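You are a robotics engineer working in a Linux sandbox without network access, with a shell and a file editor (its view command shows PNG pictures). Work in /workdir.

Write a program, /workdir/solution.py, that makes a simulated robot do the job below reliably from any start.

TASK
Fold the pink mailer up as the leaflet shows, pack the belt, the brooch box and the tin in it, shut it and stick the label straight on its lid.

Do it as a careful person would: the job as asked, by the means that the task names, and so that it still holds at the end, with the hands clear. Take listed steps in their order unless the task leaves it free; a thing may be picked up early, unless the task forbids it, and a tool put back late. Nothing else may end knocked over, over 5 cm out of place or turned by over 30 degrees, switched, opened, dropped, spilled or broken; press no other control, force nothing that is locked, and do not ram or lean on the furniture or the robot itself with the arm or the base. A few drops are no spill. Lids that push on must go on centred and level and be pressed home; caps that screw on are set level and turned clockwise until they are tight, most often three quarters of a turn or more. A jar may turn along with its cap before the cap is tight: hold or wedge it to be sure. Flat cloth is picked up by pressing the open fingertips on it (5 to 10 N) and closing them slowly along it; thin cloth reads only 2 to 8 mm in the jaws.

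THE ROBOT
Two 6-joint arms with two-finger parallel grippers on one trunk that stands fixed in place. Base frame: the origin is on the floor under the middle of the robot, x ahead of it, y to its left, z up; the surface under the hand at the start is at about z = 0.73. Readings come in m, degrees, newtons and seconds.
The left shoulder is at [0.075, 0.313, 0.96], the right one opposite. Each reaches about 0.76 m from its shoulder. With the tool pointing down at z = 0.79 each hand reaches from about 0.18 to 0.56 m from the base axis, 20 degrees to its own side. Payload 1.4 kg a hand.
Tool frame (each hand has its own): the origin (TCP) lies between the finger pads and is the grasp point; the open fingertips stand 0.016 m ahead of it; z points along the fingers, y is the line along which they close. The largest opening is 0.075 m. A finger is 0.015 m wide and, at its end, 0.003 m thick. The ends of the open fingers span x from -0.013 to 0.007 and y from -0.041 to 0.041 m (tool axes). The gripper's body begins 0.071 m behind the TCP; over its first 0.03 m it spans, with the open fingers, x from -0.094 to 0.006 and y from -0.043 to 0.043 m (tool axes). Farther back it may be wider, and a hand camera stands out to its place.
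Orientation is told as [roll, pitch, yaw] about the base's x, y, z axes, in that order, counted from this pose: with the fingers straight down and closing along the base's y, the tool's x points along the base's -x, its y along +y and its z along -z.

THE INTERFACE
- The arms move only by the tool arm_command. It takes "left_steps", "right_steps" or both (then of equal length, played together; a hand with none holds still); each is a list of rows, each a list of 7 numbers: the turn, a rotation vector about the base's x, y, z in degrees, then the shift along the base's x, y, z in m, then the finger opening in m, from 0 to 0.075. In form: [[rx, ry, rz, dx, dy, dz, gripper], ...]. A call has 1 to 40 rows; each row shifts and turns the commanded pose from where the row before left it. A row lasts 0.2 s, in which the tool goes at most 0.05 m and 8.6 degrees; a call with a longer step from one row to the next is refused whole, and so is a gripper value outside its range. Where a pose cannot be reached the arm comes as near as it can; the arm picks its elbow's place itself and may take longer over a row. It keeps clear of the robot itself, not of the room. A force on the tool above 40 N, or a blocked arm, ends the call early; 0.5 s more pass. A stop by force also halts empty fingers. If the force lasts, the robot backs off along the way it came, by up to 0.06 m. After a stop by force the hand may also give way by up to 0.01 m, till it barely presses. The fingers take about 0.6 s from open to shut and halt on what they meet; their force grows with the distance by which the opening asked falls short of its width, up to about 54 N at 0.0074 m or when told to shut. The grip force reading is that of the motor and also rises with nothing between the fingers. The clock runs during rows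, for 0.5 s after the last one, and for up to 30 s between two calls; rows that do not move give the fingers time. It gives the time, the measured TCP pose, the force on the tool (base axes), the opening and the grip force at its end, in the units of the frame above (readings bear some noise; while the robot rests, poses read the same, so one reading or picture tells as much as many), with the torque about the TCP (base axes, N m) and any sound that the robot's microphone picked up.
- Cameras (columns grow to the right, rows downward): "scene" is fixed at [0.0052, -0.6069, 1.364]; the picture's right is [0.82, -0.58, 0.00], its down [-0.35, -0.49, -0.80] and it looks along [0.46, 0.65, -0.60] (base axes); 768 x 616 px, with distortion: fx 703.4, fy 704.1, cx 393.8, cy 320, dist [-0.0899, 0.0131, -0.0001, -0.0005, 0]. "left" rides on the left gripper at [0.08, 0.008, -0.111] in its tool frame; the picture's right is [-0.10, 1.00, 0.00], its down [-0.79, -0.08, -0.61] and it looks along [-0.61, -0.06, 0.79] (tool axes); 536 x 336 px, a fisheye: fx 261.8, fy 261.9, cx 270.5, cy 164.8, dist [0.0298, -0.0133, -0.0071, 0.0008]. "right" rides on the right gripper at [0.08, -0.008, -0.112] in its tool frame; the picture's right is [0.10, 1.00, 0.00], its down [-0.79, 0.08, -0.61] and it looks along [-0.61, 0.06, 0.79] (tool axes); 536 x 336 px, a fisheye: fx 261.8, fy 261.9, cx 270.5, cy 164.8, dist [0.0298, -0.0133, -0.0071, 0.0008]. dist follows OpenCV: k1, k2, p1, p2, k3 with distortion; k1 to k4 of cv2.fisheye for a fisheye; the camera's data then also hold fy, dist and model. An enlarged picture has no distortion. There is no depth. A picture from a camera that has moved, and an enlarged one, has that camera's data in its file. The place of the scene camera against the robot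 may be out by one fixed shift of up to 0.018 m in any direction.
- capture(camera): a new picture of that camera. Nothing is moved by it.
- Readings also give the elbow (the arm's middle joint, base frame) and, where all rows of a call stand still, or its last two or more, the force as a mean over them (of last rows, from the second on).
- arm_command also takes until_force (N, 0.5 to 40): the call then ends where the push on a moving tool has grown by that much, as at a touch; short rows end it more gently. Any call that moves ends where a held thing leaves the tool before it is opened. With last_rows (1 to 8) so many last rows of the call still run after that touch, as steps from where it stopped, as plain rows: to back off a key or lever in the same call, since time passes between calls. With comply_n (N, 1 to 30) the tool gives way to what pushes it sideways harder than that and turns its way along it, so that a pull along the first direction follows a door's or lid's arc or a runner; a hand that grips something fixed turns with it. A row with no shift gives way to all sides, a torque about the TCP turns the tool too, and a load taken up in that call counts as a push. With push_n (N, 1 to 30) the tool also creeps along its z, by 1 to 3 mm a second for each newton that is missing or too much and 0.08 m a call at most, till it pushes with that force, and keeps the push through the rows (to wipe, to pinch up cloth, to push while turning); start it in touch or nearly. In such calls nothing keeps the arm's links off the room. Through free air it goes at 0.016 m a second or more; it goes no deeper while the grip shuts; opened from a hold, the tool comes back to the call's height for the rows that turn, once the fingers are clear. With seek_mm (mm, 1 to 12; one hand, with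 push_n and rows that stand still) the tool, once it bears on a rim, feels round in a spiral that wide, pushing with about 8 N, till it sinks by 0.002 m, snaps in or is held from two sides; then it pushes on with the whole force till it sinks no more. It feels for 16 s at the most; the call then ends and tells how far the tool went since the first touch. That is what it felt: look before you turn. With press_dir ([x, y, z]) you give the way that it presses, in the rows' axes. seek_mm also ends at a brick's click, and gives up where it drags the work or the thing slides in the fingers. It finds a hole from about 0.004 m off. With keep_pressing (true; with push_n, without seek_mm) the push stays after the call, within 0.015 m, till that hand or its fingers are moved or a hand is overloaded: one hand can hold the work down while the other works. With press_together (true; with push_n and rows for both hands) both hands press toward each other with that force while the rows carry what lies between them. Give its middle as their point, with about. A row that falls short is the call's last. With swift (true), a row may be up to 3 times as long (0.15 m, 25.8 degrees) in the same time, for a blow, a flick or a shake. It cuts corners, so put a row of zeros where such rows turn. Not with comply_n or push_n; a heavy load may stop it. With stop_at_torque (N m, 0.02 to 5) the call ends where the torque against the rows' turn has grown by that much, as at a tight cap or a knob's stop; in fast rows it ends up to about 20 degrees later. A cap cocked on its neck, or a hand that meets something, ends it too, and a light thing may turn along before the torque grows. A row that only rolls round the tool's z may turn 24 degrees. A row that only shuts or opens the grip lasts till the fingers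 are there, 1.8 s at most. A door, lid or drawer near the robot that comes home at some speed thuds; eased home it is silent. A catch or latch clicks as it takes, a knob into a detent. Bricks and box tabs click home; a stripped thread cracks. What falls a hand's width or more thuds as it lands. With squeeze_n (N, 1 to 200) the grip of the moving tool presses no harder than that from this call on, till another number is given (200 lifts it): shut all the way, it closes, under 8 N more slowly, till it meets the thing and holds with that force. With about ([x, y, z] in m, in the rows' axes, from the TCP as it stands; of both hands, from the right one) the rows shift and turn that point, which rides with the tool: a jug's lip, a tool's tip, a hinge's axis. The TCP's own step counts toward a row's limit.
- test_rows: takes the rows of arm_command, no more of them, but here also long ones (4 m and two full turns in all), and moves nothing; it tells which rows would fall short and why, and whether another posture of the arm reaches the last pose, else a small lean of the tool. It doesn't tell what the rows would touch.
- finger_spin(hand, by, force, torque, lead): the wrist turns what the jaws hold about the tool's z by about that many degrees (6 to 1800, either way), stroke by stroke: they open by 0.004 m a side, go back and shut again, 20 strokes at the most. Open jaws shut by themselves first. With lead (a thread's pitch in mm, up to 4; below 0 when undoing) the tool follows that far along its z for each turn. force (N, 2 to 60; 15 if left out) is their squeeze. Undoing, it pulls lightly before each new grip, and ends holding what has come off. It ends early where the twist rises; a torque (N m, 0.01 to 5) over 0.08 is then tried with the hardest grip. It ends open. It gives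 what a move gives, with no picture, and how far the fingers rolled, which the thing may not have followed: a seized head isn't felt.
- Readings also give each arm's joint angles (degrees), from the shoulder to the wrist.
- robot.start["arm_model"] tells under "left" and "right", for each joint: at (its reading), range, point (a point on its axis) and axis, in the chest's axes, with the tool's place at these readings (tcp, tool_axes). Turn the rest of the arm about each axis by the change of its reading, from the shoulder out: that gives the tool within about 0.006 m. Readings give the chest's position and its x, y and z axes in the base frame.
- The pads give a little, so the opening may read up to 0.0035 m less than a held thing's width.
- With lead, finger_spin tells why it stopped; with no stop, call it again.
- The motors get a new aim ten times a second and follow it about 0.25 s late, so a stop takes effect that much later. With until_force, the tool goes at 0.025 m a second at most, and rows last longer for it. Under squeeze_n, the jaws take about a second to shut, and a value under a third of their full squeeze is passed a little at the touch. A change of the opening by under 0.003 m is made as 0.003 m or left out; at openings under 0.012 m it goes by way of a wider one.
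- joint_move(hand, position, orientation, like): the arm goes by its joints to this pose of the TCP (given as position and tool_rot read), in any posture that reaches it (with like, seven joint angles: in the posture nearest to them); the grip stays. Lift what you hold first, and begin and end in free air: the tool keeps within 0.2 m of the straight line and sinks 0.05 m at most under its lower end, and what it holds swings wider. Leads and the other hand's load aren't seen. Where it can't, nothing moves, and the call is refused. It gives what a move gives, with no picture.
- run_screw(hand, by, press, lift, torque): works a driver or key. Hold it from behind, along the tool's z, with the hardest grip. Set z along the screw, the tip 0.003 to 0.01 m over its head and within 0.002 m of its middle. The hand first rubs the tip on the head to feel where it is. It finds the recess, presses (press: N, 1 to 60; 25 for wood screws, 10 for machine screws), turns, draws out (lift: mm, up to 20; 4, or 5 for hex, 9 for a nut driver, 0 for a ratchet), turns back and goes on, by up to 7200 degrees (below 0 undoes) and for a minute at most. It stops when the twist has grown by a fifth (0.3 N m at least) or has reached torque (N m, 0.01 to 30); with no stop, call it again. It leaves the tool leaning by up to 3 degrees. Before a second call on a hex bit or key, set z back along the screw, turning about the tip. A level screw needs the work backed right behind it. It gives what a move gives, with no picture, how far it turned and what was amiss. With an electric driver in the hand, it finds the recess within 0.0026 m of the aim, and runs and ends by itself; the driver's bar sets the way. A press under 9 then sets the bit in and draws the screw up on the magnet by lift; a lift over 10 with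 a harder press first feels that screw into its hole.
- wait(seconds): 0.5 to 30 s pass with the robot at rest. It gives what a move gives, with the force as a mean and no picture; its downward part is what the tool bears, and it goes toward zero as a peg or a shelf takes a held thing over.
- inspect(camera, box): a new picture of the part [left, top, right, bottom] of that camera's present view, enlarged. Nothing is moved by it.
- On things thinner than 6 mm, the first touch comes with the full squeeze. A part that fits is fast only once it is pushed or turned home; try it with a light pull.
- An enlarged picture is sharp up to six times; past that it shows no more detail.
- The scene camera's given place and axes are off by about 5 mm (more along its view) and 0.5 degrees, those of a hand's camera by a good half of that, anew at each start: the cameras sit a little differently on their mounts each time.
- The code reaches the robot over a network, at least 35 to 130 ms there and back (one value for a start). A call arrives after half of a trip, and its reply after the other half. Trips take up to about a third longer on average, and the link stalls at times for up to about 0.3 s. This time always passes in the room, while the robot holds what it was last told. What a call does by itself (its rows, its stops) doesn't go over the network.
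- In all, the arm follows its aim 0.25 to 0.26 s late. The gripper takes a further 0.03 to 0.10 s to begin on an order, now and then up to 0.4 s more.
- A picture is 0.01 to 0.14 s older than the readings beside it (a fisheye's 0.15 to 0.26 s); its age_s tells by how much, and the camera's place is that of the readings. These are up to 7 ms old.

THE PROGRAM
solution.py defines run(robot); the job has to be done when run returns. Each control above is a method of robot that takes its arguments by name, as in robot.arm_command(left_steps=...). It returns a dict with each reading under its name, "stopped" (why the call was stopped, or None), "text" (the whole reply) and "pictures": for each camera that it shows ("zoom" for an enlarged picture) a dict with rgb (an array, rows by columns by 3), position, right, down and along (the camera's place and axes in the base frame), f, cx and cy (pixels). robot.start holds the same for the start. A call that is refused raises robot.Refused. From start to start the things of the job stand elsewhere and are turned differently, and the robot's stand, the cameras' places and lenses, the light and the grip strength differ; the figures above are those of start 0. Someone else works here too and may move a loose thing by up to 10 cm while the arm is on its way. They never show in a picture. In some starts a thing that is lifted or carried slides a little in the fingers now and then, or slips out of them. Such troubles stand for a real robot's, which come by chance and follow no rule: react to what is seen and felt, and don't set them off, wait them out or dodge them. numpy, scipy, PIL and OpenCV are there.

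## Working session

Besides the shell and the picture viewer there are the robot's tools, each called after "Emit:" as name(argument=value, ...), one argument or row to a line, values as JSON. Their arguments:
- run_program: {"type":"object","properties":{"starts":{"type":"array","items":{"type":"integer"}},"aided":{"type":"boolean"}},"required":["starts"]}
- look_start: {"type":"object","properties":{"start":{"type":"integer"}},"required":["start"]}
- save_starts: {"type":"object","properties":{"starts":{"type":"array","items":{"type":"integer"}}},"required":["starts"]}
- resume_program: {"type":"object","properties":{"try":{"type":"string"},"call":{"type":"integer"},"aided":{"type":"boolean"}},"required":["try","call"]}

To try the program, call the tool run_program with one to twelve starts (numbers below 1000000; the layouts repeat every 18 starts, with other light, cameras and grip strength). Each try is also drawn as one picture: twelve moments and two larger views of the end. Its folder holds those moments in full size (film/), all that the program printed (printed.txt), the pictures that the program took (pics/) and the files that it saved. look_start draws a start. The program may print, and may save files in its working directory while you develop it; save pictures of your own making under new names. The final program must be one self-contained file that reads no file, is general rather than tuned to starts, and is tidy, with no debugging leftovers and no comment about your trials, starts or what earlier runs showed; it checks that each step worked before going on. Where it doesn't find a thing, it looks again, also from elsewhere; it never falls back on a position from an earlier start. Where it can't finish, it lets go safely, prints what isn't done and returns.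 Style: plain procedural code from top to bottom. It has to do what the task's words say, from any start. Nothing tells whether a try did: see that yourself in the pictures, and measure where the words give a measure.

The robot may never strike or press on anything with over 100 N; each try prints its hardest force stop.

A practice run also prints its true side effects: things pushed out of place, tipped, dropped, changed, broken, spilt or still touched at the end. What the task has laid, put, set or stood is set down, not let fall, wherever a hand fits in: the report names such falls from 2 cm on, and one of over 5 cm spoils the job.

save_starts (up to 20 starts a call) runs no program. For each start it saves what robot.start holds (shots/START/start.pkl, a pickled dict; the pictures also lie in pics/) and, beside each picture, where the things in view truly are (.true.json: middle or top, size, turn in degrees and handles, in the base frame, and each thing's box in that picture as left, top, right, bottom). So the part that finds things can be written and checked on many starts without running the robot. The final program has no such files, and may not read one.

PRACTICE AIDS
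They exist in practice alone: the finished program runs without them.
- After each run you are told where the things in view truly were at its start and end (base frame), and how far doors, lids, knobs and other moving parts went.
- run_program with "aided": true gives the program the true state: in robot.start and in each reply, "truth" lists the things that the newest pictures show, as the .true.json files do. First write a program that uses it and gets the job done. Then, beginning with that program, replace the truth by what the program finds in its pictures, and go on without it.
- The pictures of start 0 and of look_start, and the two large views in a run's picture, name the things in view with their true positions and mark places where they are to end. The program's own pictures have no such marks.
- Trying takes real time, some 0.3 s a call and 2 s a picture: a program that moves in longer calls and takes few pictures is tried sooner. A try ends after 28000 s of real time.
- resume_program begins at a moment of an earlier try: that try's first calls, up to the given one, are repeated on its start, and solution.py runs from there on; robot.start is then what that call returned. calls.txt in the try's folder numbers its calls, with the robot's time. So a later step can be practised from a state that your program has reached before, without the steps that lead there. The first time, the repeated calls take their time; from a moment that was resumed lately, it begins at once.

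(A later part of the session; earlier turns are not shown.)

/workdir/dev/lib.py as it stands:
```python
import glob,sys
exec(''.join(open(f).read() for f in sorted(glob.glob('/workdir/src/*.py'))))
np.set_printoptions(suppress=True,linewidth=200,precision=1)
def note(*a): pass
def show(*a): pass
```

```bash
cd /workdir; cat src/30_model.py src/44_fit.py
```

```text
# ---------------------------------------------------------------- the mailer as hinged panels

CARD = 3.0
TABLE = 730.0
MAILER = dict(place=vec(380, -60, TABLE), yaw=-90.0, folds={})


def circle(x, y, radius, first, last, count):
    return [(x + radius * cos(a), y + radius * sin(a)) for a in np.linspace(first, last, count)]


def mirror(points, sx=1, sy=1):
    """Mirrored points, still anticlockwise."""
    return [(sx * x, sy * y) for x, y in points][::sx * sy]


def edge_samples(lines, step=4):
    """Points (x, y, dx, dy) about a step apart along the lines."""
    samples = []
    for line in lines:
        for a, b in zip(np.array(line[:-1], float), np.array(line[1:], float)):
            count = max(1, round(np.linalg.norm(b - a) / step))
            samples += [[*(a + (b - a) * (i + 0.5) / count), *unit(b - a)] for i in range(count)]
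    return np.array(samples).reshape(-1, 4)


def blank_panels():
    """Each panel's parent, crease, outline and cut edges on the flat blank."""
    panels = {}

    def add(name, parent, crease, outline, cuts):
        panels[name] = dict(parent=parent, crease=vec(*crease, 0), outline=np.array(outline, float),
                            out=np.sign(vec(*crease, 0)), cuts=edge_samples(cuts), hull=ConvexHull(outline).equations,
                            rim=edge_samples([outline + outline[:1]] * ("wall top" not in name), 8))

    slot = [(79.3, 16.8), (79.3, 39.5), (84.3, 39.5), (84.3, 16.8), (79.3, 16.8)]
    rim = [(-85, -114.7), *circle(0, -114.7, 11, 180, 0, 7), (85, -114.7)]
    tuck = [(72.5, 218.5), *circle(52, 253, 20.5, 0, 90, 5)]
    tuck += mirror(tuck, -1)
    ear = [(85, 57), (130.5, 57), (134.3, 61.5), (134.3, 96.8), (109.5, 111.2), (85, 112.4)]
    wing = [(77.5, 117.5), (85, 118.7), (96.7, 124.4), (109.5, 135.4), (120.3, 148.7), (128.6, 162), (128.6, 194),
            (77.5, 212.4)]
    outer = [(88, -55.3), (149.5, -55.3), (149.5, 55.3), (88, 55.3)]
    inner = [(156.5, -51), (214.5, -48.2), (214.5, 48.2), (156.5, 51)]
    add("base", None, (0, 0), [(-88, -54), (88, -54), (88, 54), (-88, 54)],
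        [mirror(slot, sx, sy) for sx in (1, -1) for sy in (1, -1)])
    add("front wall", "base", (0, -54), [(-85, -54), *rim, (85, -54)], [rim])
    add("back wall", "base", (0, 54), [(85, 54), (85, 115), (-85, 115), (-85, 54)], [])
    add("lid", "back wall", (0, 115), [(77.5, 115), (77.5, 218.5), (-77.5, 218.5), (-77.5, 115)], [])
    add("tuck", "lid", (0, 218.5), tuck, [tuck])
    for side, s in SIDE.items():
        add(side + " front ear", "front wall", (85 * s, 0), mirror(ear, s, -1), [mirror(ear, s, -1)])
        add(side + " back ear", "back wall", (85 * s, 0), mirror(ear, s), [mirror(ear, s)])
        add(side + " lid wing", "lid", (77.5 * s, 0), mirror(wing, s), [mirror(wing, s)])
        add(side + " outer wall", "base", (88 * s, 0), mirror(outer, s),
            [mirror([(95, -55.3), outer[1]], s, sy) for sy in (1, -1)])
        add(side + " wall top", side + " outer wall", (149.5 * s, 0),
            mirror([(149.5, -51), inner[0], inner[3], (149.5, 51)], s), [])
        add(side + " inner wall", side + " wall top", (156.5 * s, 0), mirror(inner, s),
            [mirror(inner[:2] + [(214.5, -39)], s, sy) for sy in (1, -1)] + [mirror([(214.5, -16), (214.5, 16)], s)])
    return panels


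PANELS = blank_panels()
# Which points of the panels' rims lie on cut edges rather than on creases.
IS_CUT = np.concatenate([np.linalg.norm(panel["rim"][:, None] * (1, 1, 5, 5) - np.vstack([panel["cuts"] * (1, 1, 5, 5), [0] * 4]), axis=2).min(1) < 3
                         for panel in PANELS.values()])


def panel_frames(mailer):
    """For each panel (R, t): a point of the flat blank's middle plane lies at R @ point + t."""
    frames = {"base": (turn(mailer["yaw"] * UP), mailer["place"] + CARD / 2 * UP)}
    for name, panel in PANELS.items():
        if panel["parent"]:
            R0, t0 = frames[panel["parent"]]
            R = turn(cross(panel["out"], UP) * mailer["folds"].get(name, 0))
            frames[name] = (R0 @ R, t0 + R0 @ (panel["crease"] - R @ panel["crease"]))
    return frames


def within(outline, points):
    a, b = outline, np.roll(outline, -1, 0)
    x, y = points[:, :1], points[:, 1:2]
    crossing = x < (b[:, 0] - a[:, 0]) * (y - a[:, 1]) / (b[:, 1] - a[:, 1] + 1e-9) + a[:, 0]
    return (((a[:, 1] > y) != (b[:, 1] > y)) & crossing).sum(1) % 2 == 1


def first_hit(frames, eye, points):
    """Where the rays from the eye first meet card: 1 at the points themselves, infinite if nowhere."""
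    nearest = np.full(len(points), np.inf)
    for name, (R, t) in frames.items():
        e, q = (eye - t) @ R, (points - t) @ R
        along = (np.sign(e[2]) * CARD / 2 - e[2]) / (q[:, 2] - e[2] + 1e-9)
        met = (along > 0) & within(PANELS[name]["outline"], e + along[:, None] * (q - e))
        nearest = np.where(met, np.minimum(along, nearest), nearest)
    return nearest


def on_mailer(*point):
    return MAILER["place"] + along_mailer(*point)


def along_mailer(*direction):
    return turn(MAILER["yaw"] * UP) @ vec(*direction)


def in_mailer(point):
    return (point - MAILER["place"]) @ turn(MAILER["yaw"] * UP)


def fold(name):
    return MAILER["folds"].get(name, 0.0)


def folded(changes=(), without=()):
    """The panels' frames as they are, or as they would be with some folds changed."""
    frames = panel_frames({**MAILER, "folds": {**MAILER["folds"], **dict(changes)}})
    return {name: frame for name, frame in frames.items() if name not in without}


def on_panel(name, x, y):
    """Where a point of the flat blank now is, in the mailer's frame."""
    R, t = folded()[name]
    return in_mailer(R @ vec(x, y, 0) + t)


def panel_axes(name, changes=()):
    """Where the flat blank's X, Y and Z now point on a panel, in the mailer's frame."""
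    return (turn(-MAILER["yaw"] * UP) @ folded(changes)[name][0]).T


# ---------------------------------------------------------------- room for the hands

def gripper_balls():
    """Rows (x, y, z, radius, finger) that roughly fill the shut gripper, from its fingertips."""
    balls = []
    for z, half in ((-3, 1.6), (-10, 2.3), (-19, 3.4), (-30, 5), (-42, 7.5), (-55, 10.5), (-70, 13.5)):
        far = np.interp(-z, (0, 51, 71), (-6, -55, -94))
        for x in np.linspace(6 - half, far + half, 2 + int((6 - far) / 18)):
            balls += [(x, s * half, z, half, s) for s in (1, -1)]
    balls += [(x, y, -102, 17, 0) for x in (-9, -33, -56, -79) for y in (-27, 0, 27)]
    balls += [(-ROLL_OFFSET, 0, z, 36, 0) for z in (-130, -155, -182)]
    balls += [(x, 0, -140, 12, 0) for x in (5, 30, 55)] + [(84, 0, -135, 24, 0)]
    return np.array(balls)


GRIPPER = gripper_balls()
# Balls along the arm, as mixtures of the shoulder, the elbow, the wrist and the wrist's centre.
LINK_BALLS = np.array([(0, 0, 0.5, 0.5), *((0, t, 1 - t, 0) for t in np.linspace(0, 1, 6)), (0.2, 0.8, 0, 0), (0.4, 0.6, 0, 0)])
RADII = np.r_[GRIPPER[:, 3], 46, [46] * len(LINK_BALLS)]
# The room that each ball should keep from the card, which the fingertips are meant to touch.
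CARD_ROOM = np.r_[np.minimum(-0.22 * GRIPPER[:, 2] - 3, 18), [18] * (1 + len(LINK_BALLS))]
# Boxes are (middle, axes, half size).
BODY = [(vec(0, 0, 823), np.eye(3), vec(152, 480, 23)), *((vec(60, y, 900), np.eye(3), vec(55, 55, 70)) for y in (300, -300))]
ROOM = {}


def arm_balls(hand, way):
    """Middles of the balls round the gripper, the wrist and the arm."""
    local = GRIPPER[:, :3] + np.multiply.outer(way["gap"], GRIPPER[:, 4:] * (0, 0.5, 0))
    _, _, joint_axes, joints = forward(hand, inverse(hand, way["p"], way["R"])[0])
    motor = joints[..., 4:5, :] - 64 * SIDE[hand] * joint_axes[..., 4:5, :]
    links = LINK_BALLS @ joints[..., 1:5, :]
    return np.concatenate([way["p"][..., None, :] + local @ way["R"].swapaxes(-1, -2), motor, links], -2)


def box_gaps(points, boxes):
    """How far points keep from the nearest box; below zero inside one."""
    beyond = (np.abs((points - middle) @ R) - half for middle, R, half in boxes)
    return np.min([np.linalg.norm(np.maximum(b, 0), axis=-1) + np.minimum(b.max(-1), 0) for b in beyond], 0)


def hand_gaps(balls, others):
    squares = dot(balls, balls) + dot(others, others)[:, 0] - 2 * balls @ others.T
    return (np.sqrt(np.abs(squares)) - RADII).min(-1) - RADII


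def card_gaps(balls, frames):
    least = balls[..., 2] - MAILER["place"][2]
    for name, (R, t) in frames.items():
        hull, local = PANELS[name]["hull"], (balls - t) @ R
        aside = np.maximum((local[..., :2] @ hull[:, :2].T + hull[:, 2]).max(-1), 0)
        least = np.minimum(least, np.hypot(aside, local[..., 2]) - CARD / 2)
    return least - RADII


def other(hand):
    return HANDS[1 - HANDS.index(hand)]


def room_gaps(hand, way, beside):
    """For each ball, how far it keeps from the robot, the things about and the other hand's poses beside it."""
    order = as_commanded(hand, way)
    balls, told = arm_balls(hand, way), arm_balls(hand, order)
    gaps = [box_gaps(balls, BODY) - RADII, 1.5 * (box_gaps(told, BODY) - RADII - 15 - STATE["caution"])]
    for name, box in ROOM.items():
        gaps.append(box_gaps(balls, [box]) - RADII + (20 - CARD_ROOM) * (name in STATE["at work on"]))
    for theirs in beside:
        gaps += [hand_gaps(balls, arm_balls(other(hand), theirs)) + 0.8 * CARD_ROOM - 4,
                 hand_gaps(told, arm_balls(other(hand), as_commanded(other(hand), theirs))) - 4 - STATE["caution"]]
    return np.min(gaps, 0)


def crowding(hand, way, shapes, beside=None):
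    """How short of room a pose is, or each of an array of them; infinite if it cannot be taken."""
    order = as_commanded(hand, way)
    joints = np.minimum(inverse(hand, way["p"], way["R"])[1], inverse(hand, order["p"], order["R"])[1])
    short = 20 - room_gaps(hand, way, [ARM[other(hand)]["aim"]] if beside is None else beside)
    balls = arm_balls(hand, way)
    for frames in shapes:
        short = np.maximum(short, CARD_ROOM - card_gaps(balls, frames))
    short = np.maximum(np.concatenate([short, 24 - 2 * joints[..., None]], -1), 0)
    return np.where(short.max(-1) < 18, short.max(-1) ** 2 + 0.2 * (short ** 2).sum(-1), np.inf)


def stacked(ways):
    """Waypoints, or waypoints of arrays, as one waypoint of arrays."""
    return {key: np.array([way[key] for way in ways]) for key in ("p", "R", "gap", "force", "torque", "finger")}


def least_crowded(hand, paths, shapes=None, beside=None):
    """(cost, path) of the first of several paths with enough room, or else of the one with the most."""
    best = (np.inf, None)
    for path in paths:
        cost = crowding(hand, stacked(path), [folded()] if shapes is None else shapes, beside).max()
        if cost < best[0]:
            best = (cost, path)
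        if cost < 40:
            break
    return best


def roomiest(hand, paths, shapes=None, beside=None):
    cost, path = least_crowded(hand, paths, shapes, beside)
    note("room", hand, cost)  #dev
    if path is None:
        raise Failed(f"there is no room for the {hand} hand to work")
    return path


def home(hand, gap=75.0):
    return pose(vec(250, -380 * SIDE[hand], 940), TOOL_DOWN, gap)


def clearance(hand, way, bulk=0.0):
    """How far an arm keeps from everything, with a thing of some bulk at its fingertips."""
    gaps = np.minimum(card_gaps(arm_balls(hand, way), folded()), room_gaps(hand, way, [ARM[other(hand)]["aim"]]))
    return (gaps - bulk * (CARD_ROOM < 0)).min(-1)


def travel(hand, goal, rest=1, bulk=0.0):
    """Go through free air to a pose, by a detour if the straight way in the joints is not clear."""
    start = ARM[hand]["aim"]
    (first, _), (last, margin), (away, _) = (inverse(hand, w["p"], w["R"]) for w in (start, goal, home(hand)))
    if margin < 0:
        raise Failed(f"a place is out of the {hand} arm's reach")
    ends = [(w["p"], min(clearance(hand, w, bulk), 25) - 3) for w in (start, goal)]
    chance, limits = np.random.default_rng(0), (JOINT_LOW + 3, JOINT_HIGH - 3)
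    for attempt in range(400):
        pull = min(0.3 + attempt / 16, 1)
        leads = [inverse(hand, w["p"] + pull * (chance.uniform(0, 70) * UP - chance.uniform(0, 90) * w["R"][:, 2]), w["R"])[0]
                 for w in (start, goal)]
        vias = [q + pull * chance.uniform(0, 1) * (away - q) * (1, 1, 1, 1, 1, chance.uniform(0, 1))
                + pull * chance.normal(0, 8, 6) for q in leads]
        vias = [leads[0], *vias, leads[1]] if attempt % 2 == 0 else leads
        vias = [np.clip(q, *(np.clip(end + joint_error(hand, q), *limits) for end in limits)) for q in vias if attempt]
        corners = [first, *vias, last]
        joints = np.vstack([np.linspace(a, b, int(np.abs((b - a) / vec(4, 4, 4, 7, 7, 8)).max()) + 2)[1:]
                            for a, b in zip(corners[:-1], corners[1:])])
        p, R = forward(hand, joints)[:2]
        gain, enough = (0.15, 22) if attempt < 100 else (0.05, 22 - attempt / 35)
        needed = np.minimum(enough, np.minimum(*(c + gain * np.linalg.norm(p - end, axis=1) for end, c in ends)))
        needed -= max(0, attempt - 200) / 30
        gaps = np.interp(np.linspace(0, 1, len(p) + 1)[1:], (0.4, 0.7), (start["gap"], goal["gap"]))
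        if (clearance(hand, dict(pose(p, R), gap=gaps), bulk) > needed).all():
            ways = [dict(goal, p=a, R=b, gap=c) for a, b, c in zip(p, R, gaps)]
            # The robot's guard reckons with the opening that the fingers have when a call begins.
            closing = (gaps > goal["gap"] + 1).sum() + 1 if start["gap"] > goal["gap"] + 15 else 0
            for part, rows in ((ways[:closing], 0), (ways[closing:], rest)):
                if part:
                    move({hand: part}, speed=45, spin=8.3, rest=rows, patience=0)
            return
    raise Failed(f"there is no free way for the {hand} arm")


# ---------------------------------------------------------------- how to hold the hand along a stroke

def all_stances():
    """Tool axes in the mailer's frame, about 15 degrees apart, from straight down to nearly level."""
    stances = []
    for tilt, step in ((0, 360), (12, 45), (23, 30), (34, 15), (45, 15), (56, 15), (66, 15)):
        for heading in range(0, 360, step):
            lean = turn(tilt * cross(vec(cos(heading), sin(heading), 0), UP))
            stances += [lean @ turn(spin * UP) @ TOOL_DOWN for spin in range(0, 360, 15)]
    return np.array(stances)


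STANCES = all_stances()
CAMERA_SIDE, JAW_LINE, POINTING = STANCES.transpose(2, 0, 1)


def knot(point, push=(0, 0, 0), folds=(), force=(0, 0, 0), gap=0.0, finger=0, only=True, panel=None):
    """A place, in the mailer's frame, where a fingertip touches a panel while it pushes one way."""
    return dict(point=vec(*point), push=vec(*push), shapes=[folded(f) for f in (folds if isinstance(folds, list) else [folds])],
                force=vec(*force), gap=gap, finger=finger, only=np.broadcast_to(only, len(STANCES)), panel=panel)


def overlap(hand, k, way):
    """How far the fingers would reach through the panel that their tip is to push."""
    (R, t), hull = k["shapes"][0][k["panel"]], PANELS[k["panel"]]["hull"]
    local = (arm_balls(hand, way) - t) @ R
    aside = (local[..., :2] @ hull[:, :2].T + hull[:, 2]).max(-1)
    depth = np.sign(along_mailer(*k["push"]) @ R[:, 2]) * local[..., 2] + CARD / 2
    return np.maximum(np.minimum(depth, 3 - aside) + RADII, 0)[..., np.flatnonzero(GRIPPER[:, 4])].max(-1)


def knot_pose(k, stance):
    """The fingertip stands back from the card by what it measures that way."""
    back = np.abs(k["push"] @ STANCES[stance]) @ (4.5, 1.5 if k["finger"] else 3.0, 0)
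    return pose(MAILER["place"] + (k["point"] - back[..., None] * k["push"]) @ turn(MAILER["yaw"] * UP).T,
                turn(MAILER["yaw"] * UP) @ STANCES[stance], k["gap"], along_mailer(*k["force"]), k["finger"])


def knot_costs(hand, k, beside=None):
    """The stances that can be taken at a knot, how short of room they are, and their joint angles."""
    stances = np.flatnonzero(k["only"])
    way = knot_pose(k, stances)
    q, margin = inverse(hand, way["p"], way["R"])
    stances, q = stances[margin > 3], q[margin > 3]
    way = knot_pose(k, stances)
    cost = crowding(hand, way, k["shapes"], beside) + (4 * overlap(hand, k, way) ** 2 if k["panel"] else 0)
    best = np.argsort(cost)[:min(500, np.isfinite(cost).sum())]
    return stances[best], cost[best], q[best]


def plan(hand, knots, beside=None):
    """Waypoints through the knots, with the hand turned so that it has room and turns little."""
    layers = []
    for k in knots:
        stances, cost, q = knot_costs(hand, k, beside)
        before = None
        if layers and len(stances):
            last, total, last_q, _ = layers[-1]
            cosines = (STANCES[stances].reshape(-1, 9) @ STANCES[last].reshape(-1, 9).T - 1) / 2
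            swing = np.degrees(np.arccos(np.clip(cosines, -1, 1)))
            steps = total + np.where((swing < 25) & (np.abs(q[:, None] - last_q).max(2) < 45), 0.1 * swing ** 2, np.inf)
            before, cost = steps.argmin(1), cost + steps.min(1)
        if not np.isfinite(cost).any():
            note("no plan at", len(layers), k["point"], len(stances))  #dev
            raise Failed(f"there is no room for the {hand} hand to work")
        layers.append((stances, cost, q, before))
    ways, choice = [], layers[-1][1].argmin()
    note("plan", hand, layers[-1][1].min())  #dev
    for k, (stances, _, _, before) in zip(knots[::-1], layers[::-1]):
        ways.insert(0, knot_pose(k, stances[choice]))
        choice = None if before is None else before[choice]
    return ways


# ---------------------------------------------------------------- fitting the folded mailer to pictures

def family(name, without=()):
    """A panel and those that hang on it."""
    return [name] + [kin for child, panel in PANELS.items() if panel["parent"] == name and child not in without
                     for kin in family(child, without)]


def rims(mailer, names):
    """Points round some panels, the directions along and out of their rims, and the panels' normals."""
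    frames, parts = panel_frames(mailer), []
    for name in names:
        (R, t), rim = frames[name], PANELS[name]["rim"]
        parts.append([rim[:, :2] @ R[:, :2].T + t, rim[:, 2:] @ R[:, :2].T, rim[:, :1:-1] * (1, -1) @ R[:, :2].T, R[:, 2] + 0 * rim[:, :1]])
    return np.concatenate(parts, 1)


def near_face(view, rim):
    """A rim's points on the face that the camera sees, and how squarely it sees it."""
    facing = dot(unit(view["eye"] - rim[0]), rim[3])
    return rim[0] + np.sign(facing) * CARD / 2 * rim[3], np.abs(facing[..., 0])


def rim_scores(view, rim, width, shifts=0.0):
    """1 where a rim has card within it and another tone outside, -1 far from any card, 0 where it is hidden."""
    points, facing = near_face(view, rim)
    across, pixels = edge_pixels(view, points, rim[1], rim[2])[1], project(view, points + shifts)
    inner, outer = (sample(view["tones"], pixels + k * width * across) for k in (-1, 1))
    card = np.clip((pinkness(inner) - 0.025) / 0.04, 0, 1)
    contrast = ((inner - outer)[..., :3] ** 2).sum(-1) + 6 * np.maximum(pinkness(inner - outer), 0) ** 2
    weight = np.minimum(facing / 0.25, 1) * (1 - inner[..., 3]) * (1 - outer[..., 3])
    return weight * card * contrast / (contrast + 0.04) - np.clip((sample(view["off card"], pixels) - width - 2) / 4, 0, 1)


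def on_show(view, frames, rim):
    return first_hit(frames, view["eye"], (rim[0] - rim[2]).reshape(-1, 3)).reshape(rim.shape[1:-1]) > 0.975


def on_skyline(view, frames, rim):
    return np.isinf(first_hit(frames, view["eye"], rim[0] + 4 * rim[2]))


def fit_place(views, mailer, width, reach, without=(), count=1):
    """The best places within so many steps of the width, as mailers."""
    steps = np.arange(-reach, reach + 1) * width
    spins, shifts = steps[np.abs(steps) < 100] / 2, plane_grid(steps, steps, 0).reshape(-1, 1, 3)
    rim, scores = rims(mailer, family("base", without))[:, ::1 + int(width / 4)], np.zeros((len(spins), len(shifts)))
    for view in views:
        shown = rim[:, on_show(view, panel_frames(mailer), rim)]
        shown[0] -= mailer["place"]
        for score, spin in zip(scores, spins if shown.size else ()):
            turned = shown @ turn(spin * UP).T
            turned[0] += mailer["place"]
            score += rim_scores(view, turned, width, shifts).sum(1)
    best = []
    for i, k in zip(*np.unravel_index(np.argsort(-scores, axis=None), scores.shape)):
        place = mailer["place"] + shifts[k, 0]
        if all(np.linalg.norm(place - found["place"]) > 3 * width for found in best):
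            best.append(dict(mailer, place=place, yaw=mailer["yaw"] + spins[i]))
        if len(best) == count:
            break
    return best


def refolded(mailer, angles):
    """The mailer with some folds changed. A wall's narrow top bends as much as its inner wall does."""
    tops = {name.replace("inner wall", "wall top"): angle for name, angle in angles.items()}
    return dict(mailer, folds={name: float(angle) for name, angle in {**mailer["folds"], **angles, **tops}.items()})


def covered(view, mailer, names):
    """The pixels that some panels cover, at half the picture's size."""
    mask, frames = np.zeros(view["off card"][::2, ::2].shape, np.uint8), panel_frames(mailer)
    for R, t, rim in ((*frames[name], PANELS[name]["rim"]) for name in names if "wall top" not in name):
        cv2.fillPoly(mask, [np.round(project(view, rim[:, :2] @ R[:, :2].T + t) / 2).astype(np.int32)], 1)
    return mask


def off_table(view):
    """The pixels that look past the table's edge, where the floor may have the card's colour."""
    edge, mask = STATE["table edge"], np.zeros_like(view["off card"])
    corners = edge_samples([[(edge, -900), (edge, 900), (edge - 700, 900), (edge - 700, -900), (edge, -900)]], 15)[:, :2]
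    return cv2.fillPoly(mask, [project(view, np.c_[corners, 0 * corners[:, 0] + MAILER["place"][2]]).astype(np.int32)], 1)


def fit_fold(views, mailer, name, without):
    """The fold at which a panel's rim shows best, and at which it accounts for card that no other panel does."""
    most = 184 - mailer["folds"].get("back wall", 0) if name == "lid" else 121
    angles, panels = np.arange(-6, min(most, 121), 3.0), family(name, without)
    choices = [refolded(mailer, {name: angle}) for angle in angles]
    rim = np.stack([rims(choice, panels) for choice in choices], 1)
    rest = {kin: frame for kin, frame in panel_frames(mailer).items() if kin not in family(name)}
    others, total = rims(mailer, rest), -np.minimum(np.abs(angles - fold(name)), 30) / 5
    for view in views:
        taken = np.zeros_like(view["off card"])
        for pixel in project(view, others[0, on_show(view, rest, others)]):
            cv2.circle(taken, tuple(map(round, pixel)), 4, 1, -1)
        scores = rim_scores(view, rim, 3.5)
        worth = on_show(view, rest, rim) * (1 - 0.7 * sample(taken, project(view, rim[0])))
        gains = np.minimum(0.5 - np.minimum(view["off card"] / 3, 1.5), 0.5 - view["off table"] / 2) * (1 - view["behind arms"])
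        gains = gains[::2, ::2] * (1 - cv2.dilate(covered(view, mailer, rest), np.ones((3, 3))))
        total += np.where(scores > 0, worth * scores, scores).sum(1)
        total += [(gains * covered(view, choice, panels)).sum() / 15 for choice in choices]
    return choices[total.argmax()]


def polish(views, mailer, names):
    """Fit the place, the folds and the small errors of the cameras' poses to the edges. Gives the mailer and the mended views."""
    count = 3 + len(names)
    spread = np.r_[10, 10, 5, [8] * len(names), np.tile([1.5] * 3 + [0.35] * 3, len(views))]

    def changed(x):
        moved = dict(mailer, place=mailer["place"] + (x[0], x[1], 0), yaw=mailer["yaw"] + x[2])
        return (refolded(moved, {name: mailer["folds"][name] + more for name, more in zip(names, x[3:])}),
                [dict(view, eye=view["eye"] + e[:3], axes=turn(e[3:]) @ view["axes"]) for view, e in zip(views, x[count:].reshape(-1, 6))])

    def misses(x):
        model, cameras = changed(x)
        rim = rims(model, PANELS)
        return np.concatenate([dot(project(view, near_face(view, rim[:, use])[0]) - found, across)[:, 0]
                               for view, (use, found, across) in zip(cameras, matches)])

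    x = np.zeros(len(spread))
    for reach in (6, 5, 4, 3, 2.5):
        (model, cameras), matches = changed(x), []
        rim, frames = rims(model, PANELS), panel_frames(model)
        for view in cameras:
            points, facing = near_face(view, rim)
            pixels, across = edge_pixels(view, points, rim[1], rim[2])
            shift, drop = nearest_drop(view, pixels, across, reach)
            use = (on_show(view, frames, rim) & (on_skyline(view, frames, rim) | IS_CUT) & (facing > 0.2) & (drop > 3)
                   & (sample(view["behind arms"], pixels) < 0.1))
            matches.append((use, (pixels + shift[:, None] * across)[use], across[use]))
        owner = np.repeat(np.arange(len(views)), [use.sum() for use, _, _ in matches])
        steps = np.vstack([np.eye(len(x))[:count], np.c_[np.zeros((6, count)), np.tile(np.eye(6), len(views))]])
        miss = misses(x)
        slope = np.array([(misses(x + 0.01 * step) - miss) / 0.01 for step in steps]).T
        slope = np.hstack([slope[:, :count], *(slope[:, count:] * (owner == k)[:, None] for k in range(len(views)))])
        step = np.zeros(len(x))
        for _ in range(5):
            weighted = slope / (1 + ((miss + slope @ step) / (reach / 4)) ** 2)[:, None] / 2
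            step = -np.linalg.solve(weighted.T @ slope + np.diag(spread ** -2), weighted.T @ miss + x / spread ** 2)
        x = x + step
    return changed(x)


def clearness_of(views, mailer):
    """The share of the mailer's outline that has pink within it and none outside."""
    rim, frames, hits, count = rims(mailer, PANELS), panel_frames(mailer), 0, 10
    for view in views:
        shown = rim[:, on_skyline(view, frames, rim) & (near_face(view, rim)[1] > 0.2)]
        if shown.size:
            pixels, across = edge_pixels(view, near_face(view, shown)[0], shown[1], shown[2])
            inner, outer = (sample(view["tones"], pixels + k * across) for k in (-4, 4))
            seen = inner[:, 3] + outer[:, 3] + sample(view["off table"], pixels + 4 * across) == 0
            hits, count = hits + (seen & (pinkness(inner - outer) > 0.03)).sum(), count + seen.sum()
    return hits / count


def fit_near(views, mailer, names):
    """(mailer, how clearly it shows) from a guess at its place."""
    for _ in range(3):
        guess = mailer
        for width, reach in ((6, 3), (3, 2)):
            mailer, = fit_place(views, dict(mailer, folds=MAILER["folds"]), width, reach, names)
        for name in names:
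            mailer = fit_fold(views, mailer, name, names)
        mailer, mended = polish(views, mailer, names)
        if np.linalg.norm(mailer["place"] - guess["place"]) + 2 * abs(mailer["yaw"] - guess["yaw"]) < 15:
            break
    return mailer, clearness_of(mended, mailer)


def fit_mailer(views, names):
    """Find where the mailer lies and how far some panels are folded. Tells whether it was made out."""
    names = [name for name in PANELS if name in names and name not in STATE["locked"] and "wall top" not in name]
    views = [{**view, "off table": off_table(view)} for view in views]
    mailer, clearness = fit_near(views, dict(MAILER), names)
    if clearness < 0.65:
        guesses = fit_place(views, dict(MAILER), 11, 12, names, 5)
        mailer, clearness = max([(mailer, clearness)] + [fit_near(views, guess, names) for guess in guesses], key=lambda fit: fit[1])
    report(views, names, mailer, clearness)  #dev
    if clearness > 0.5:
        MAILER.update(mailer)
    return clearness > 0.5
```

```bash
cd /workdir; cat dev/devlib.py devwrap.py; cat lg.sh; cat dev/trace.py dev/zz.py | head -80
```

```text
import json, time, pickle, os
np.set_printoptions(suppress=True,linewidth=200,precision=1)
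LOG=open('log.txt','w'); T_START=time.time()
def note(*a):
    print(globals()['WRAP'].n if 'WRAP' in globals() else '',*[round(float(x),1) if isinstance(x,(float,np.floating)) else x for x in a],file=LOG); LOG.flush()
TRUTH={}; T0={}
def absorb(r):
    for t in r.get('truth',[]) if isinstance(r,dict) else []:
        TRUTH[t['name'].replace('pink mailer ','').replace(' flap','')]=dict(t,n=globals()['WRAP'].n)
def tstr():
    n=max([t['n'] for t in TRUTH.values()],default=0); T={k:t for k,t in TRUTH.items() if t['n']>=n-1}; s=''
    if 'pink mailer' in T:
        m=T['pink mailer']; s+=f"M{np.round(1000*vec(*m['centre'])).astype(int)} {m['yaw']:.0f} t{m['tilt']} "
    return s+' '.join(f"{''.join(w[0] for w in k.split())}={t['now']:.0f}" for k,t in sorted(T.items()) if 'now' in t and abs(t['now'])>0.5)
def show(h,tag='',finger=0):
    p,R=true_pose(h); w=ARM[h]['aim']
    note(tag,h[0],'aim',in_mailer(w['p']+finger*w['gap']/2*w['R'][:,1]),'is',in_mailer(p+finger*read_gap(h)/2*R[:,1]),tstr())
DATA=open('views.pkl','wb')
def keep(kind,views,**more):
    pickle.dump(dict(kind=kind,n=WRAP.n,views=[{k:v for k,v in w.items() if k not in('pink','hidden','behind arms')} for w in views],truth=dict(TRUTH),T0=dict(T0),
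        MAILER=pickle.loads(pickle.dumps(MAILER)),ARM={h:dict(ARM[h]) for h in HANDS},ROOM=dict(ROOM),THINGS=dict(THINGS),**more),DATA); DATA.flush()
def snap(*cams):
    keep('snap',[take(c) for c in cams])
def zoom(P,half):
    c=dict(STATE['robot'].start['pictures']['scene']); c['eye'],c['axes']=given_pose(c)
    u,v=project(c,P); a=half*c['f']/np.linalg.norm(P-c['eye'])
    return STATE['robot'].inspect(camera='scene',box=[int(max(0,u-a*1.25)),int(max(0,v-a)),int(min(767,u+a*1.25)),int(min(615,v+a))])
def closeup(half=260): return zoom(on_mailer(0,20,50),half)
def centre(name):
    if name not in TRUTH: return np.zeros(3)
    c=1000*vec(*TRUTH[name]['centre'])
    if not T0: m=TRUTH['pink mailer']; o=1000*vec(*m['centre']); T0.update(o=o,d=(MAILER['place']-o)*(1,1,0)+(MAILER['place'][2]-730)*UP,y=MAILER['yaw']-m['yaw']); note('frame',T0['d'],T0['y'])
    return turn(T0['y']*UP)@(c-T0['o'])+T0['o']+T0['d']
def off_truth(name,t):
    n={'tray':'order tray'}.get(name,name)
    return 'no truth' if n not in TRUTH or 'foot' not in t else f"off {(t['foot']-centre(n))[:2]} {wrap(t['yaw']-TRUTH[n]['yaw']-T0['y'],90):.0f}"
def things(): note(*[f"{n}{in_mailer(centre(n)).round()} {TRUTH[n]['yaw']:.0f} t{TRUTH[n]['tilt']}" for n in GOODS if n in TRUTH])
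def lab(tag=''):
    t=TRUTH.get('label')
    if not t: return note(tag,f'gap {read_gap("right"):.1f}')
    note(tag,'label',in_mailer(centre('label')),'from tip',(centre('label')-true_pose('right')[0]).round(),t['yaw']-MAILER['yaw'],t['tilt'],f'gap {read_gap("right"):.1f}')
def true_mailer():
    m=TRUTH['pink mailer']; c=centre('pink mailer')
    return dict(place=vec(c[0],c[1],MAILER['place'][2]),yaw=m['yaw']+T0['y'],folds={k:t['now'] for k,t in TRUTH.items() if 'now' in t})
def report(views,names,m,c):
    z=closeup()['pictures']['zoom']; keep('look',views,names=names,zoom=z,locked=STATE['locked']); ab=lambda k:''.join(w[0] for w in k.split())
    T=true_mailer() if 'pink mailer' in TRUTH else None
    d=lambda a,b:'%.1f,%.1f,%.1f'%(*((a['place']-b['place'])@turn(b['yaw']*UP))[:2],a['yaw']-b['yaw'])
    note('LOOK',len(views),f'c={c:.2f} moved',d(m,MAILER),*[f"{ab(k)}:{m['folds'][k]:.0f}" for k in names],*(['| err',d(m,T),
      *[f"!{ab(k)}:{m['folds'].get(k,0):.0f}/{a:.0f}" for k,a in T['folds'].items() if abs(a-m['folds'].get(k,0))>6 and TRUTH[k]['n']>=WRAP.n-1],'|',tstr()] if T else []))

def run(robot):
    import traceback
    out=open('replies.pkl','wb')
    class W:
        Refused=getattr(robot,'Refused',Exception); n=0
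        start=dict(robot.start)
        def __getattr__(s,k):
            def f(**kw):
                W.n+=1
                r=getattr(robot,k)(**kw); absorb(r)
                pickle.dump((W.n,k,kw,{a:b for a,b in r.items() if a!='pictures' or W.n<200}),out); out.flush()
                return r
            return f
    globals()['WRAP']=W; w=W(); first=0
    if RESUME:
        C=[(pickle.load(open(f'{d}/state_{n}.pkl','rb')),n) for d,n in RESUME]
        S,W.n=min(C,key=lambda c:abs(c[0]['g']['STATE']['reply']['time']-robot.start['time'])+100*sum(np.abs(vec(*c[0]['g']['STATE']['reply'][h+'_position'])-robot.start[h+'_position']).sum() for h in HANDS)); W.start=S['start']
        for k,v in S['g'].items(): globals()[k].clear(); globals()[k].update(v)
        STATE['robot']=w; first=S['i']
    else: start_arms(w); absorb(W.start)
    pickle.dump((W.n,'start',{},W.start),out)
    def save(i):
        g={k:dict(globals()[k]) for k in('ARM','MAILER','ROOM','STATE','T0','TRUTH','THINGS')}; g['STATE'].pop('robot')
        pickle.dump(dict(i=i,g=g,start=W.start),open(f'state_{W.n}.pkl','wb'))
    globals()['SAVE']=lambda:(save(W.i),note('saved'))
    plain=look
    def saving_look(*names):
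        plain(*names)
        if not any(ARM[h]['way_out'] for h in HANDS): save(W.i); note('saved')
    globals()['look']=saving_look
    for i,step in enumerate(STEPS+[None]):
        if i<first: continue
        W.i=i; save(i)
        note('=====',i,getattr(step,'__name__',''),f"t={STATE['reply']['time']:.0f} real={time.time()-T_START:.0f}")
        if step is None or i>=STOP: break
        try: step()
        except Exception as e:
            note('EXC',''.join(traceback.format_exc().splitlines(True)[-8:])); print('FAILED',step.__name__,repr(e)); return
#!/bin/bash
# lg.sh RUN START first_call last_call [exclude-regex]
awk -v a=${3:-0} -v b=${4:-99999} '$1+0>=a && $1+0<=b' runs/$1_start$2/log.txt | grep -v -E "^[0-9]+ (${5:-settle|room|plan|saved|lag|spot})" | sed -E 's/np.float64//g; s/ +/ /g; s/\[ /[/g; s/ (l|t|llw|rlw|lbe|rbe|lfe|rfe|row|low)=-?1\b//g' | cut -c1-${W:-170}
# trace.py RUN START hand a b [state call] : measured pose (no flex) in the mailer's frame for each call
import sys,pickle,glob
exec(open('/workdir/dev/lib.py').read()); sys.path.insert(0,'/workdir/dev'); from vw import records
run=f'{sys.argv[1]}_start{sys.argv[2]}'; hs={'l':['left'],'r':['right'],'b':HANDS}[sys.argv[3]]; a,b=map(int,sys.argv[4:6])
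r=[r for r in records(run) if r['n']<=b][-1]; ARM.update(r['ARM']); MAILER.update(r['MAILER'])
f=open(f'/workdir/runs/{run}/replies.pkl','rb')
while 1:
    try: n,k,kw,rep=pickle.load(f)
    except EOFError: break
    if a<=n<=b and k in('arm_command','wait'):
        STATE['reply']=rep; s=f"{n} {max([len(v) for v in kw.values() if isinstance(v,list)],default=0)}r sq{kw.get('squeeze_n','')}"
        for h in hs:
            q=read_joints(h); p,R=forward(h,q+joint_error(h,q))[:2]; z=R[:,2]@turn(MAILER['yaw']*UP)
            s+=f" | {in_mailer(p).round(1)} t{np.degrees(np.arccos(-z[2])):.0f} h{angle_of(z[0],z[1]):.0f} gap{read_gap(h):.1f} g{rep[h+'_grasp_force']:.0f} F{(vec(*rep[h+'_wrist_force'])@turn(MAILER['yaw']*UP)).round()}"
        print(s,rep.get('heard') or '',(rep['stopped'] or '')[:50])
# zz.py RUN START cols width call [call..] : montage of the pictures taken at (or last before) these calls
import sys,glob,re,os
d=glob.glob(f'/workdir/runs/{sys.argv[1]}_start{sys.argv[2]}')[0]
calls=[(int(l.split()[0]),l.split()[3]) for l in open(d+'/calls.txt') if l[0].isdigit() and l.split()[3].rstrip(':') in('inspect','capture')]
pics=sorted((f for f in glob.glob(d+'/pics/*.png') if not os.path.basename(f).startswith('000_')),key=lambda f:int(os.path.basename(f).split('_')[0]))
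if len(pics)!=len(calls): print('mismatch',len(pics),len(calls))
fs=[[p for (n,_),p in zip(calls,pics) if n<=int(c)][-1] for c in sys.argv[5:]]
os.system(f'python3 /workdir/mont.py {sys.argv[3]} {sys.argv[4]} '+' '.join(fs))
```

```bash
cd /workdir; W=200 ./lg.sh 077 28 355 470; echo; python3 dev/trace.py 077_start28 2>/dev/null; python3 dev/trace.py 077 28 b 390 413
```

```text
359 LOOK 6 c=0.97 moved 1.3,2.6,1.7 fw:79 | err -0.8,-0.2,0.6 | M[354 -26 732] -89 t0
359 ===== 2 do_back_wall t=401 real=393
359 place 0.4 [358.3 -16. 730.3] -87.4 0
375 pinched 2.5 r aim [38. -60.5 35.4] is [38.6 -59.8 35.5] M[354 -26 732] -89 t0 fw=79
390 rocked r aim [46.6 -54. 45.6] is [44.1 -51.1 51.4] M[357 -26 753] -89 t10 fw=89 riw=1 row=3 rwt=6
398 hold right 256.8
408 press r aim [0. -10. 5.1] is [1.2 -10.2 5.9] M[355 -30 731] -92 t0 fw=80
413 first l aim [-45. 54. 181.3] is [-45.5 47.5 181. ] M[355 -30 731] -92 t0 fw=80 rwt=1
417 hold right 258.9
425 press r aim [160. -15. 6.2] is [158.3 -16.4 6.4] M[357 -29 732] -92 t0
431 swept l aim [-45. -16.5 47.5] is [-54.5 -35.2 38.3] M[357 -29 732] -92 t0 fw=80
462 LOOK 6 c=0.97 moved 2.8,1.7,-2.9 fw:79 bw:0 l:-1 | err -0.9,-1.5,0.7 | M[357 -29 732] -92 t0
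462 place 0.0 [360.2 -18.8 730.3] -90.4 0

392 6r sq | [-68.5 247.6   7.2] t60 h38 gap0.0 g45 F[-2.  5. -2.] | [ 48.8 -45.7  50.4] t50 h-180 gap2.5 g59 F[-0. -0.  4.]  
394 7r sq | [-65.2 246.4   6.8] t60 h38 gap0.0 g45 F[-2.  0.  0.] | [ 39.3 -50.8  39.5] t39 h-178 gap2.5 g59 F[ 3. -2.  3.]  
396 1r sq | [-65.2 246.4   6.8] t60 h38 gap0.0 g45 F[-2.  1.  2.] | [ 39.3 -50.8  39.5] t39 h-178 gap2.5 g59 F[ 2. -1.  3.]  
398 10r sq200 | [-63.7 245.5   6.6] t60 h38 gap0.0 g46 F[-2.  0.  0.] | [ 39.9 -57.   80.5] t40 h168 gap32.4 g0 F[ 1.  1. -1.]  
400 22r sq | [-63.1 244.8   6.3] t60 h38 gap0.0 g45 F[-1. -0.  1.] | [111.    7.3  94.1] t17 h147 gap0.0 g41 F[-1. -1.  1.]  
402 7r sq | [-63.  244.7   6.3] t60 h38 gap0.0 g45 F[-1. -1.  0.] | [ 2.5 -8.4 28.7] t23 h152 gap0.0 g41 F[-1.  1. -0.]  
404 3r sq | [-62.8 244.7   6.3] t60 h38 gap0.0 g46 F[-1.  0.  0.] | [ 2.8 -9.9  7.7] t23 h151 gap0.0 g41 F[ 0.  0. -0.]  
406 9r sq | [-62.7 244.5   6.2] t60 h38 gap0.0 g46 F[-1.  0.  1.] | [ 2.5 -9.8  4.1] t23 h151 gap0.0 g40 F[0. 1. 4.]  
408 5r sq | [-62.5 244.5   6.4] t60 h38 gap0.0 g45 F[-0.  0.  0.] | [  6.7 -11.8   1.8] t22 h152 gap0.0 g40 F[ 1.  1. 18.]  
410 1r sq | [-62.5 244.4   6.4] t60 h38 gap0.0 g45 F[-1. -1. -0.] | [  6.6 -11.8   1.8] t22 h152 gap0.0 g41 F[ 0.  1. 19.]  
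412 36r sq | [-45.5  48.4 180.8] t47 h17 gap0.0 g46 F[ 1.  2. -1.] | [  6.4 -12.    1.8] t22 h151 gap0.0 g40 F[ 0.  0. 20.]  
```

```bash
cd /workdir; W=200 ./lg.sh 077 32 340 440; echo; python3 dev/trace.py 077 32 b 385 410
```

```text
342 LOOK 5 c=0.97 moved -2.2,5.8,0.7 fw:79 | err -1.6,0.7,-0.0 | M[441 -154 731] -77 t0 fw=80
342 ===== 2 do_back_wall t=421 real=396
342 place 27.8 [358. -30. 730.3] -90.0 0
366 pinched 2.4 r aim [38. -60.6 35.3] is [39.2 -60.8 34.6] M[442 -154 732] -77 t0 fw=80
385 rocked r aim [46.6 -54. 45.6] is [46.3 -51. 49. ] M[368 -32 751] -90 t9 fw=90 riw=1 row=3 rwt=5
393 hold right 224.0
405 press r aim [30. -10. 6.] is [31.3 -8.7 6.4] M[368 -32 731] -91 t0 bw=4 fw=80 l=2 rwt=1
410 first l aim [-45. 54. 181.3] is [-48.4 53.2 177.6] M[370 -33 731] -93 t0 bw=91 fw=80 l=8 rwt=1
414 hold right 0.0
422 press r aim [185. -10. 3.] is [186.3 -11.3 2.7] M[370 -33 732] -93 t0 bw=41
428 swept l aim [-45. -16.5 47.5] is [-41.4 -10. 54.3] M[370 -33 731] -93 t0 bw=142 fw=80 lbe=-12 l=11 rbe=-12

387 6r sq | [-147.2  202.4    4.5] t60 h4 gap0.0 g41 F[-3. -7.  2.] | [-106.3 -102.5   49. ] t50 h168 gap2.4 g53 F[-1. -0.  2.]  
389 7r sq | [-147.4  203.4    4.4] t60 h4 gap0.0 g41 F[-2. -3.  1.] | [-116.5 -101.8   39.7] t39 h169 gap2.4 g53 F[ 3. -0.  3.]  
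391 1r sq | [-147.4  203.4    4.4] t60 h4 gap0.0 g41 F[-1. -1.  2.] | [-116.5 -101.8   39.6] t39 h169 gap2.4 g52 F[ 2. -1.  3.]  
393 10r sq200 | [-147.3  203.4    4.3] t60 h4 gap0.0 g41 F[-1. -2.  1.] | [-117.2 -109.7   81.4] t39 h155 gap32.3 g0 F[ 0. -0. -1.]  
395 36r sq | [-147.3  203.2    4.2] t60 h4 gap0.0 g41 F[-1.  1.  0.] | [ 31.2 -88.  111.6] t19 h-14 gap0.0 g41 F[ 0. -1. -0.]  
397 1r sq | [-147.9  203.8    4.4] t60 h4 gap0.0 g41 F[ 1.  4. -1.] | [ 16.4 -78.4 103.7] t20 h-6 gap0.0 g40 F[ 2. -4. -0.]  
399 8r sq | [-147.1  203.     3.9] t60 h4 gap0.0 g41 F[-2. -5.  1.] | [-111.8  -58.7   29.2] t34 h34 gap0.0 g41 F[ 2. -2.  2.]  
401 3r sq | [-147.3  203.2    4. ] t60 h4 gap0.0 g40 F[-0.  0.  1.] | [-111.5  -59.3   10. ] t34 h33 gap0.0 g41 F[-1. -0.  1.]  
403 9r sq | [-147.3  203.2    3.9] t60 h4 gap0.0 g41 F[-0. -0. -0.] | [-112.4  -59.4    5.9] t34 h34 gap0.0 g41 F[-1.  1.  5.]  
405 5r sq | [-147.4  203.1    3.9] t60 h4 gap0.0 g41 F[-1. -0. -0.] | [-112.8  -60.1    3.2] t33 h33 gap0.0 g41 F[ 1. -2. 17.]  
407 1r sq | [-147.4  203.1    3.9] t60 h4 gap0.0 g40 F[-0. -0. -1.] | [-112.9  -60.     3.3] t33 h33 gap0.0 g41 F[-0. -1. 17.]  
409 36r sq | [-178.8   17.9  177.5] t47 h-4 gap0.0 g41 F[-1.  2.  0.] | [-112.3  -59.5    3.2] t34 h33 gap0.0 g41 F[ 0. -0. 17.]  
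```

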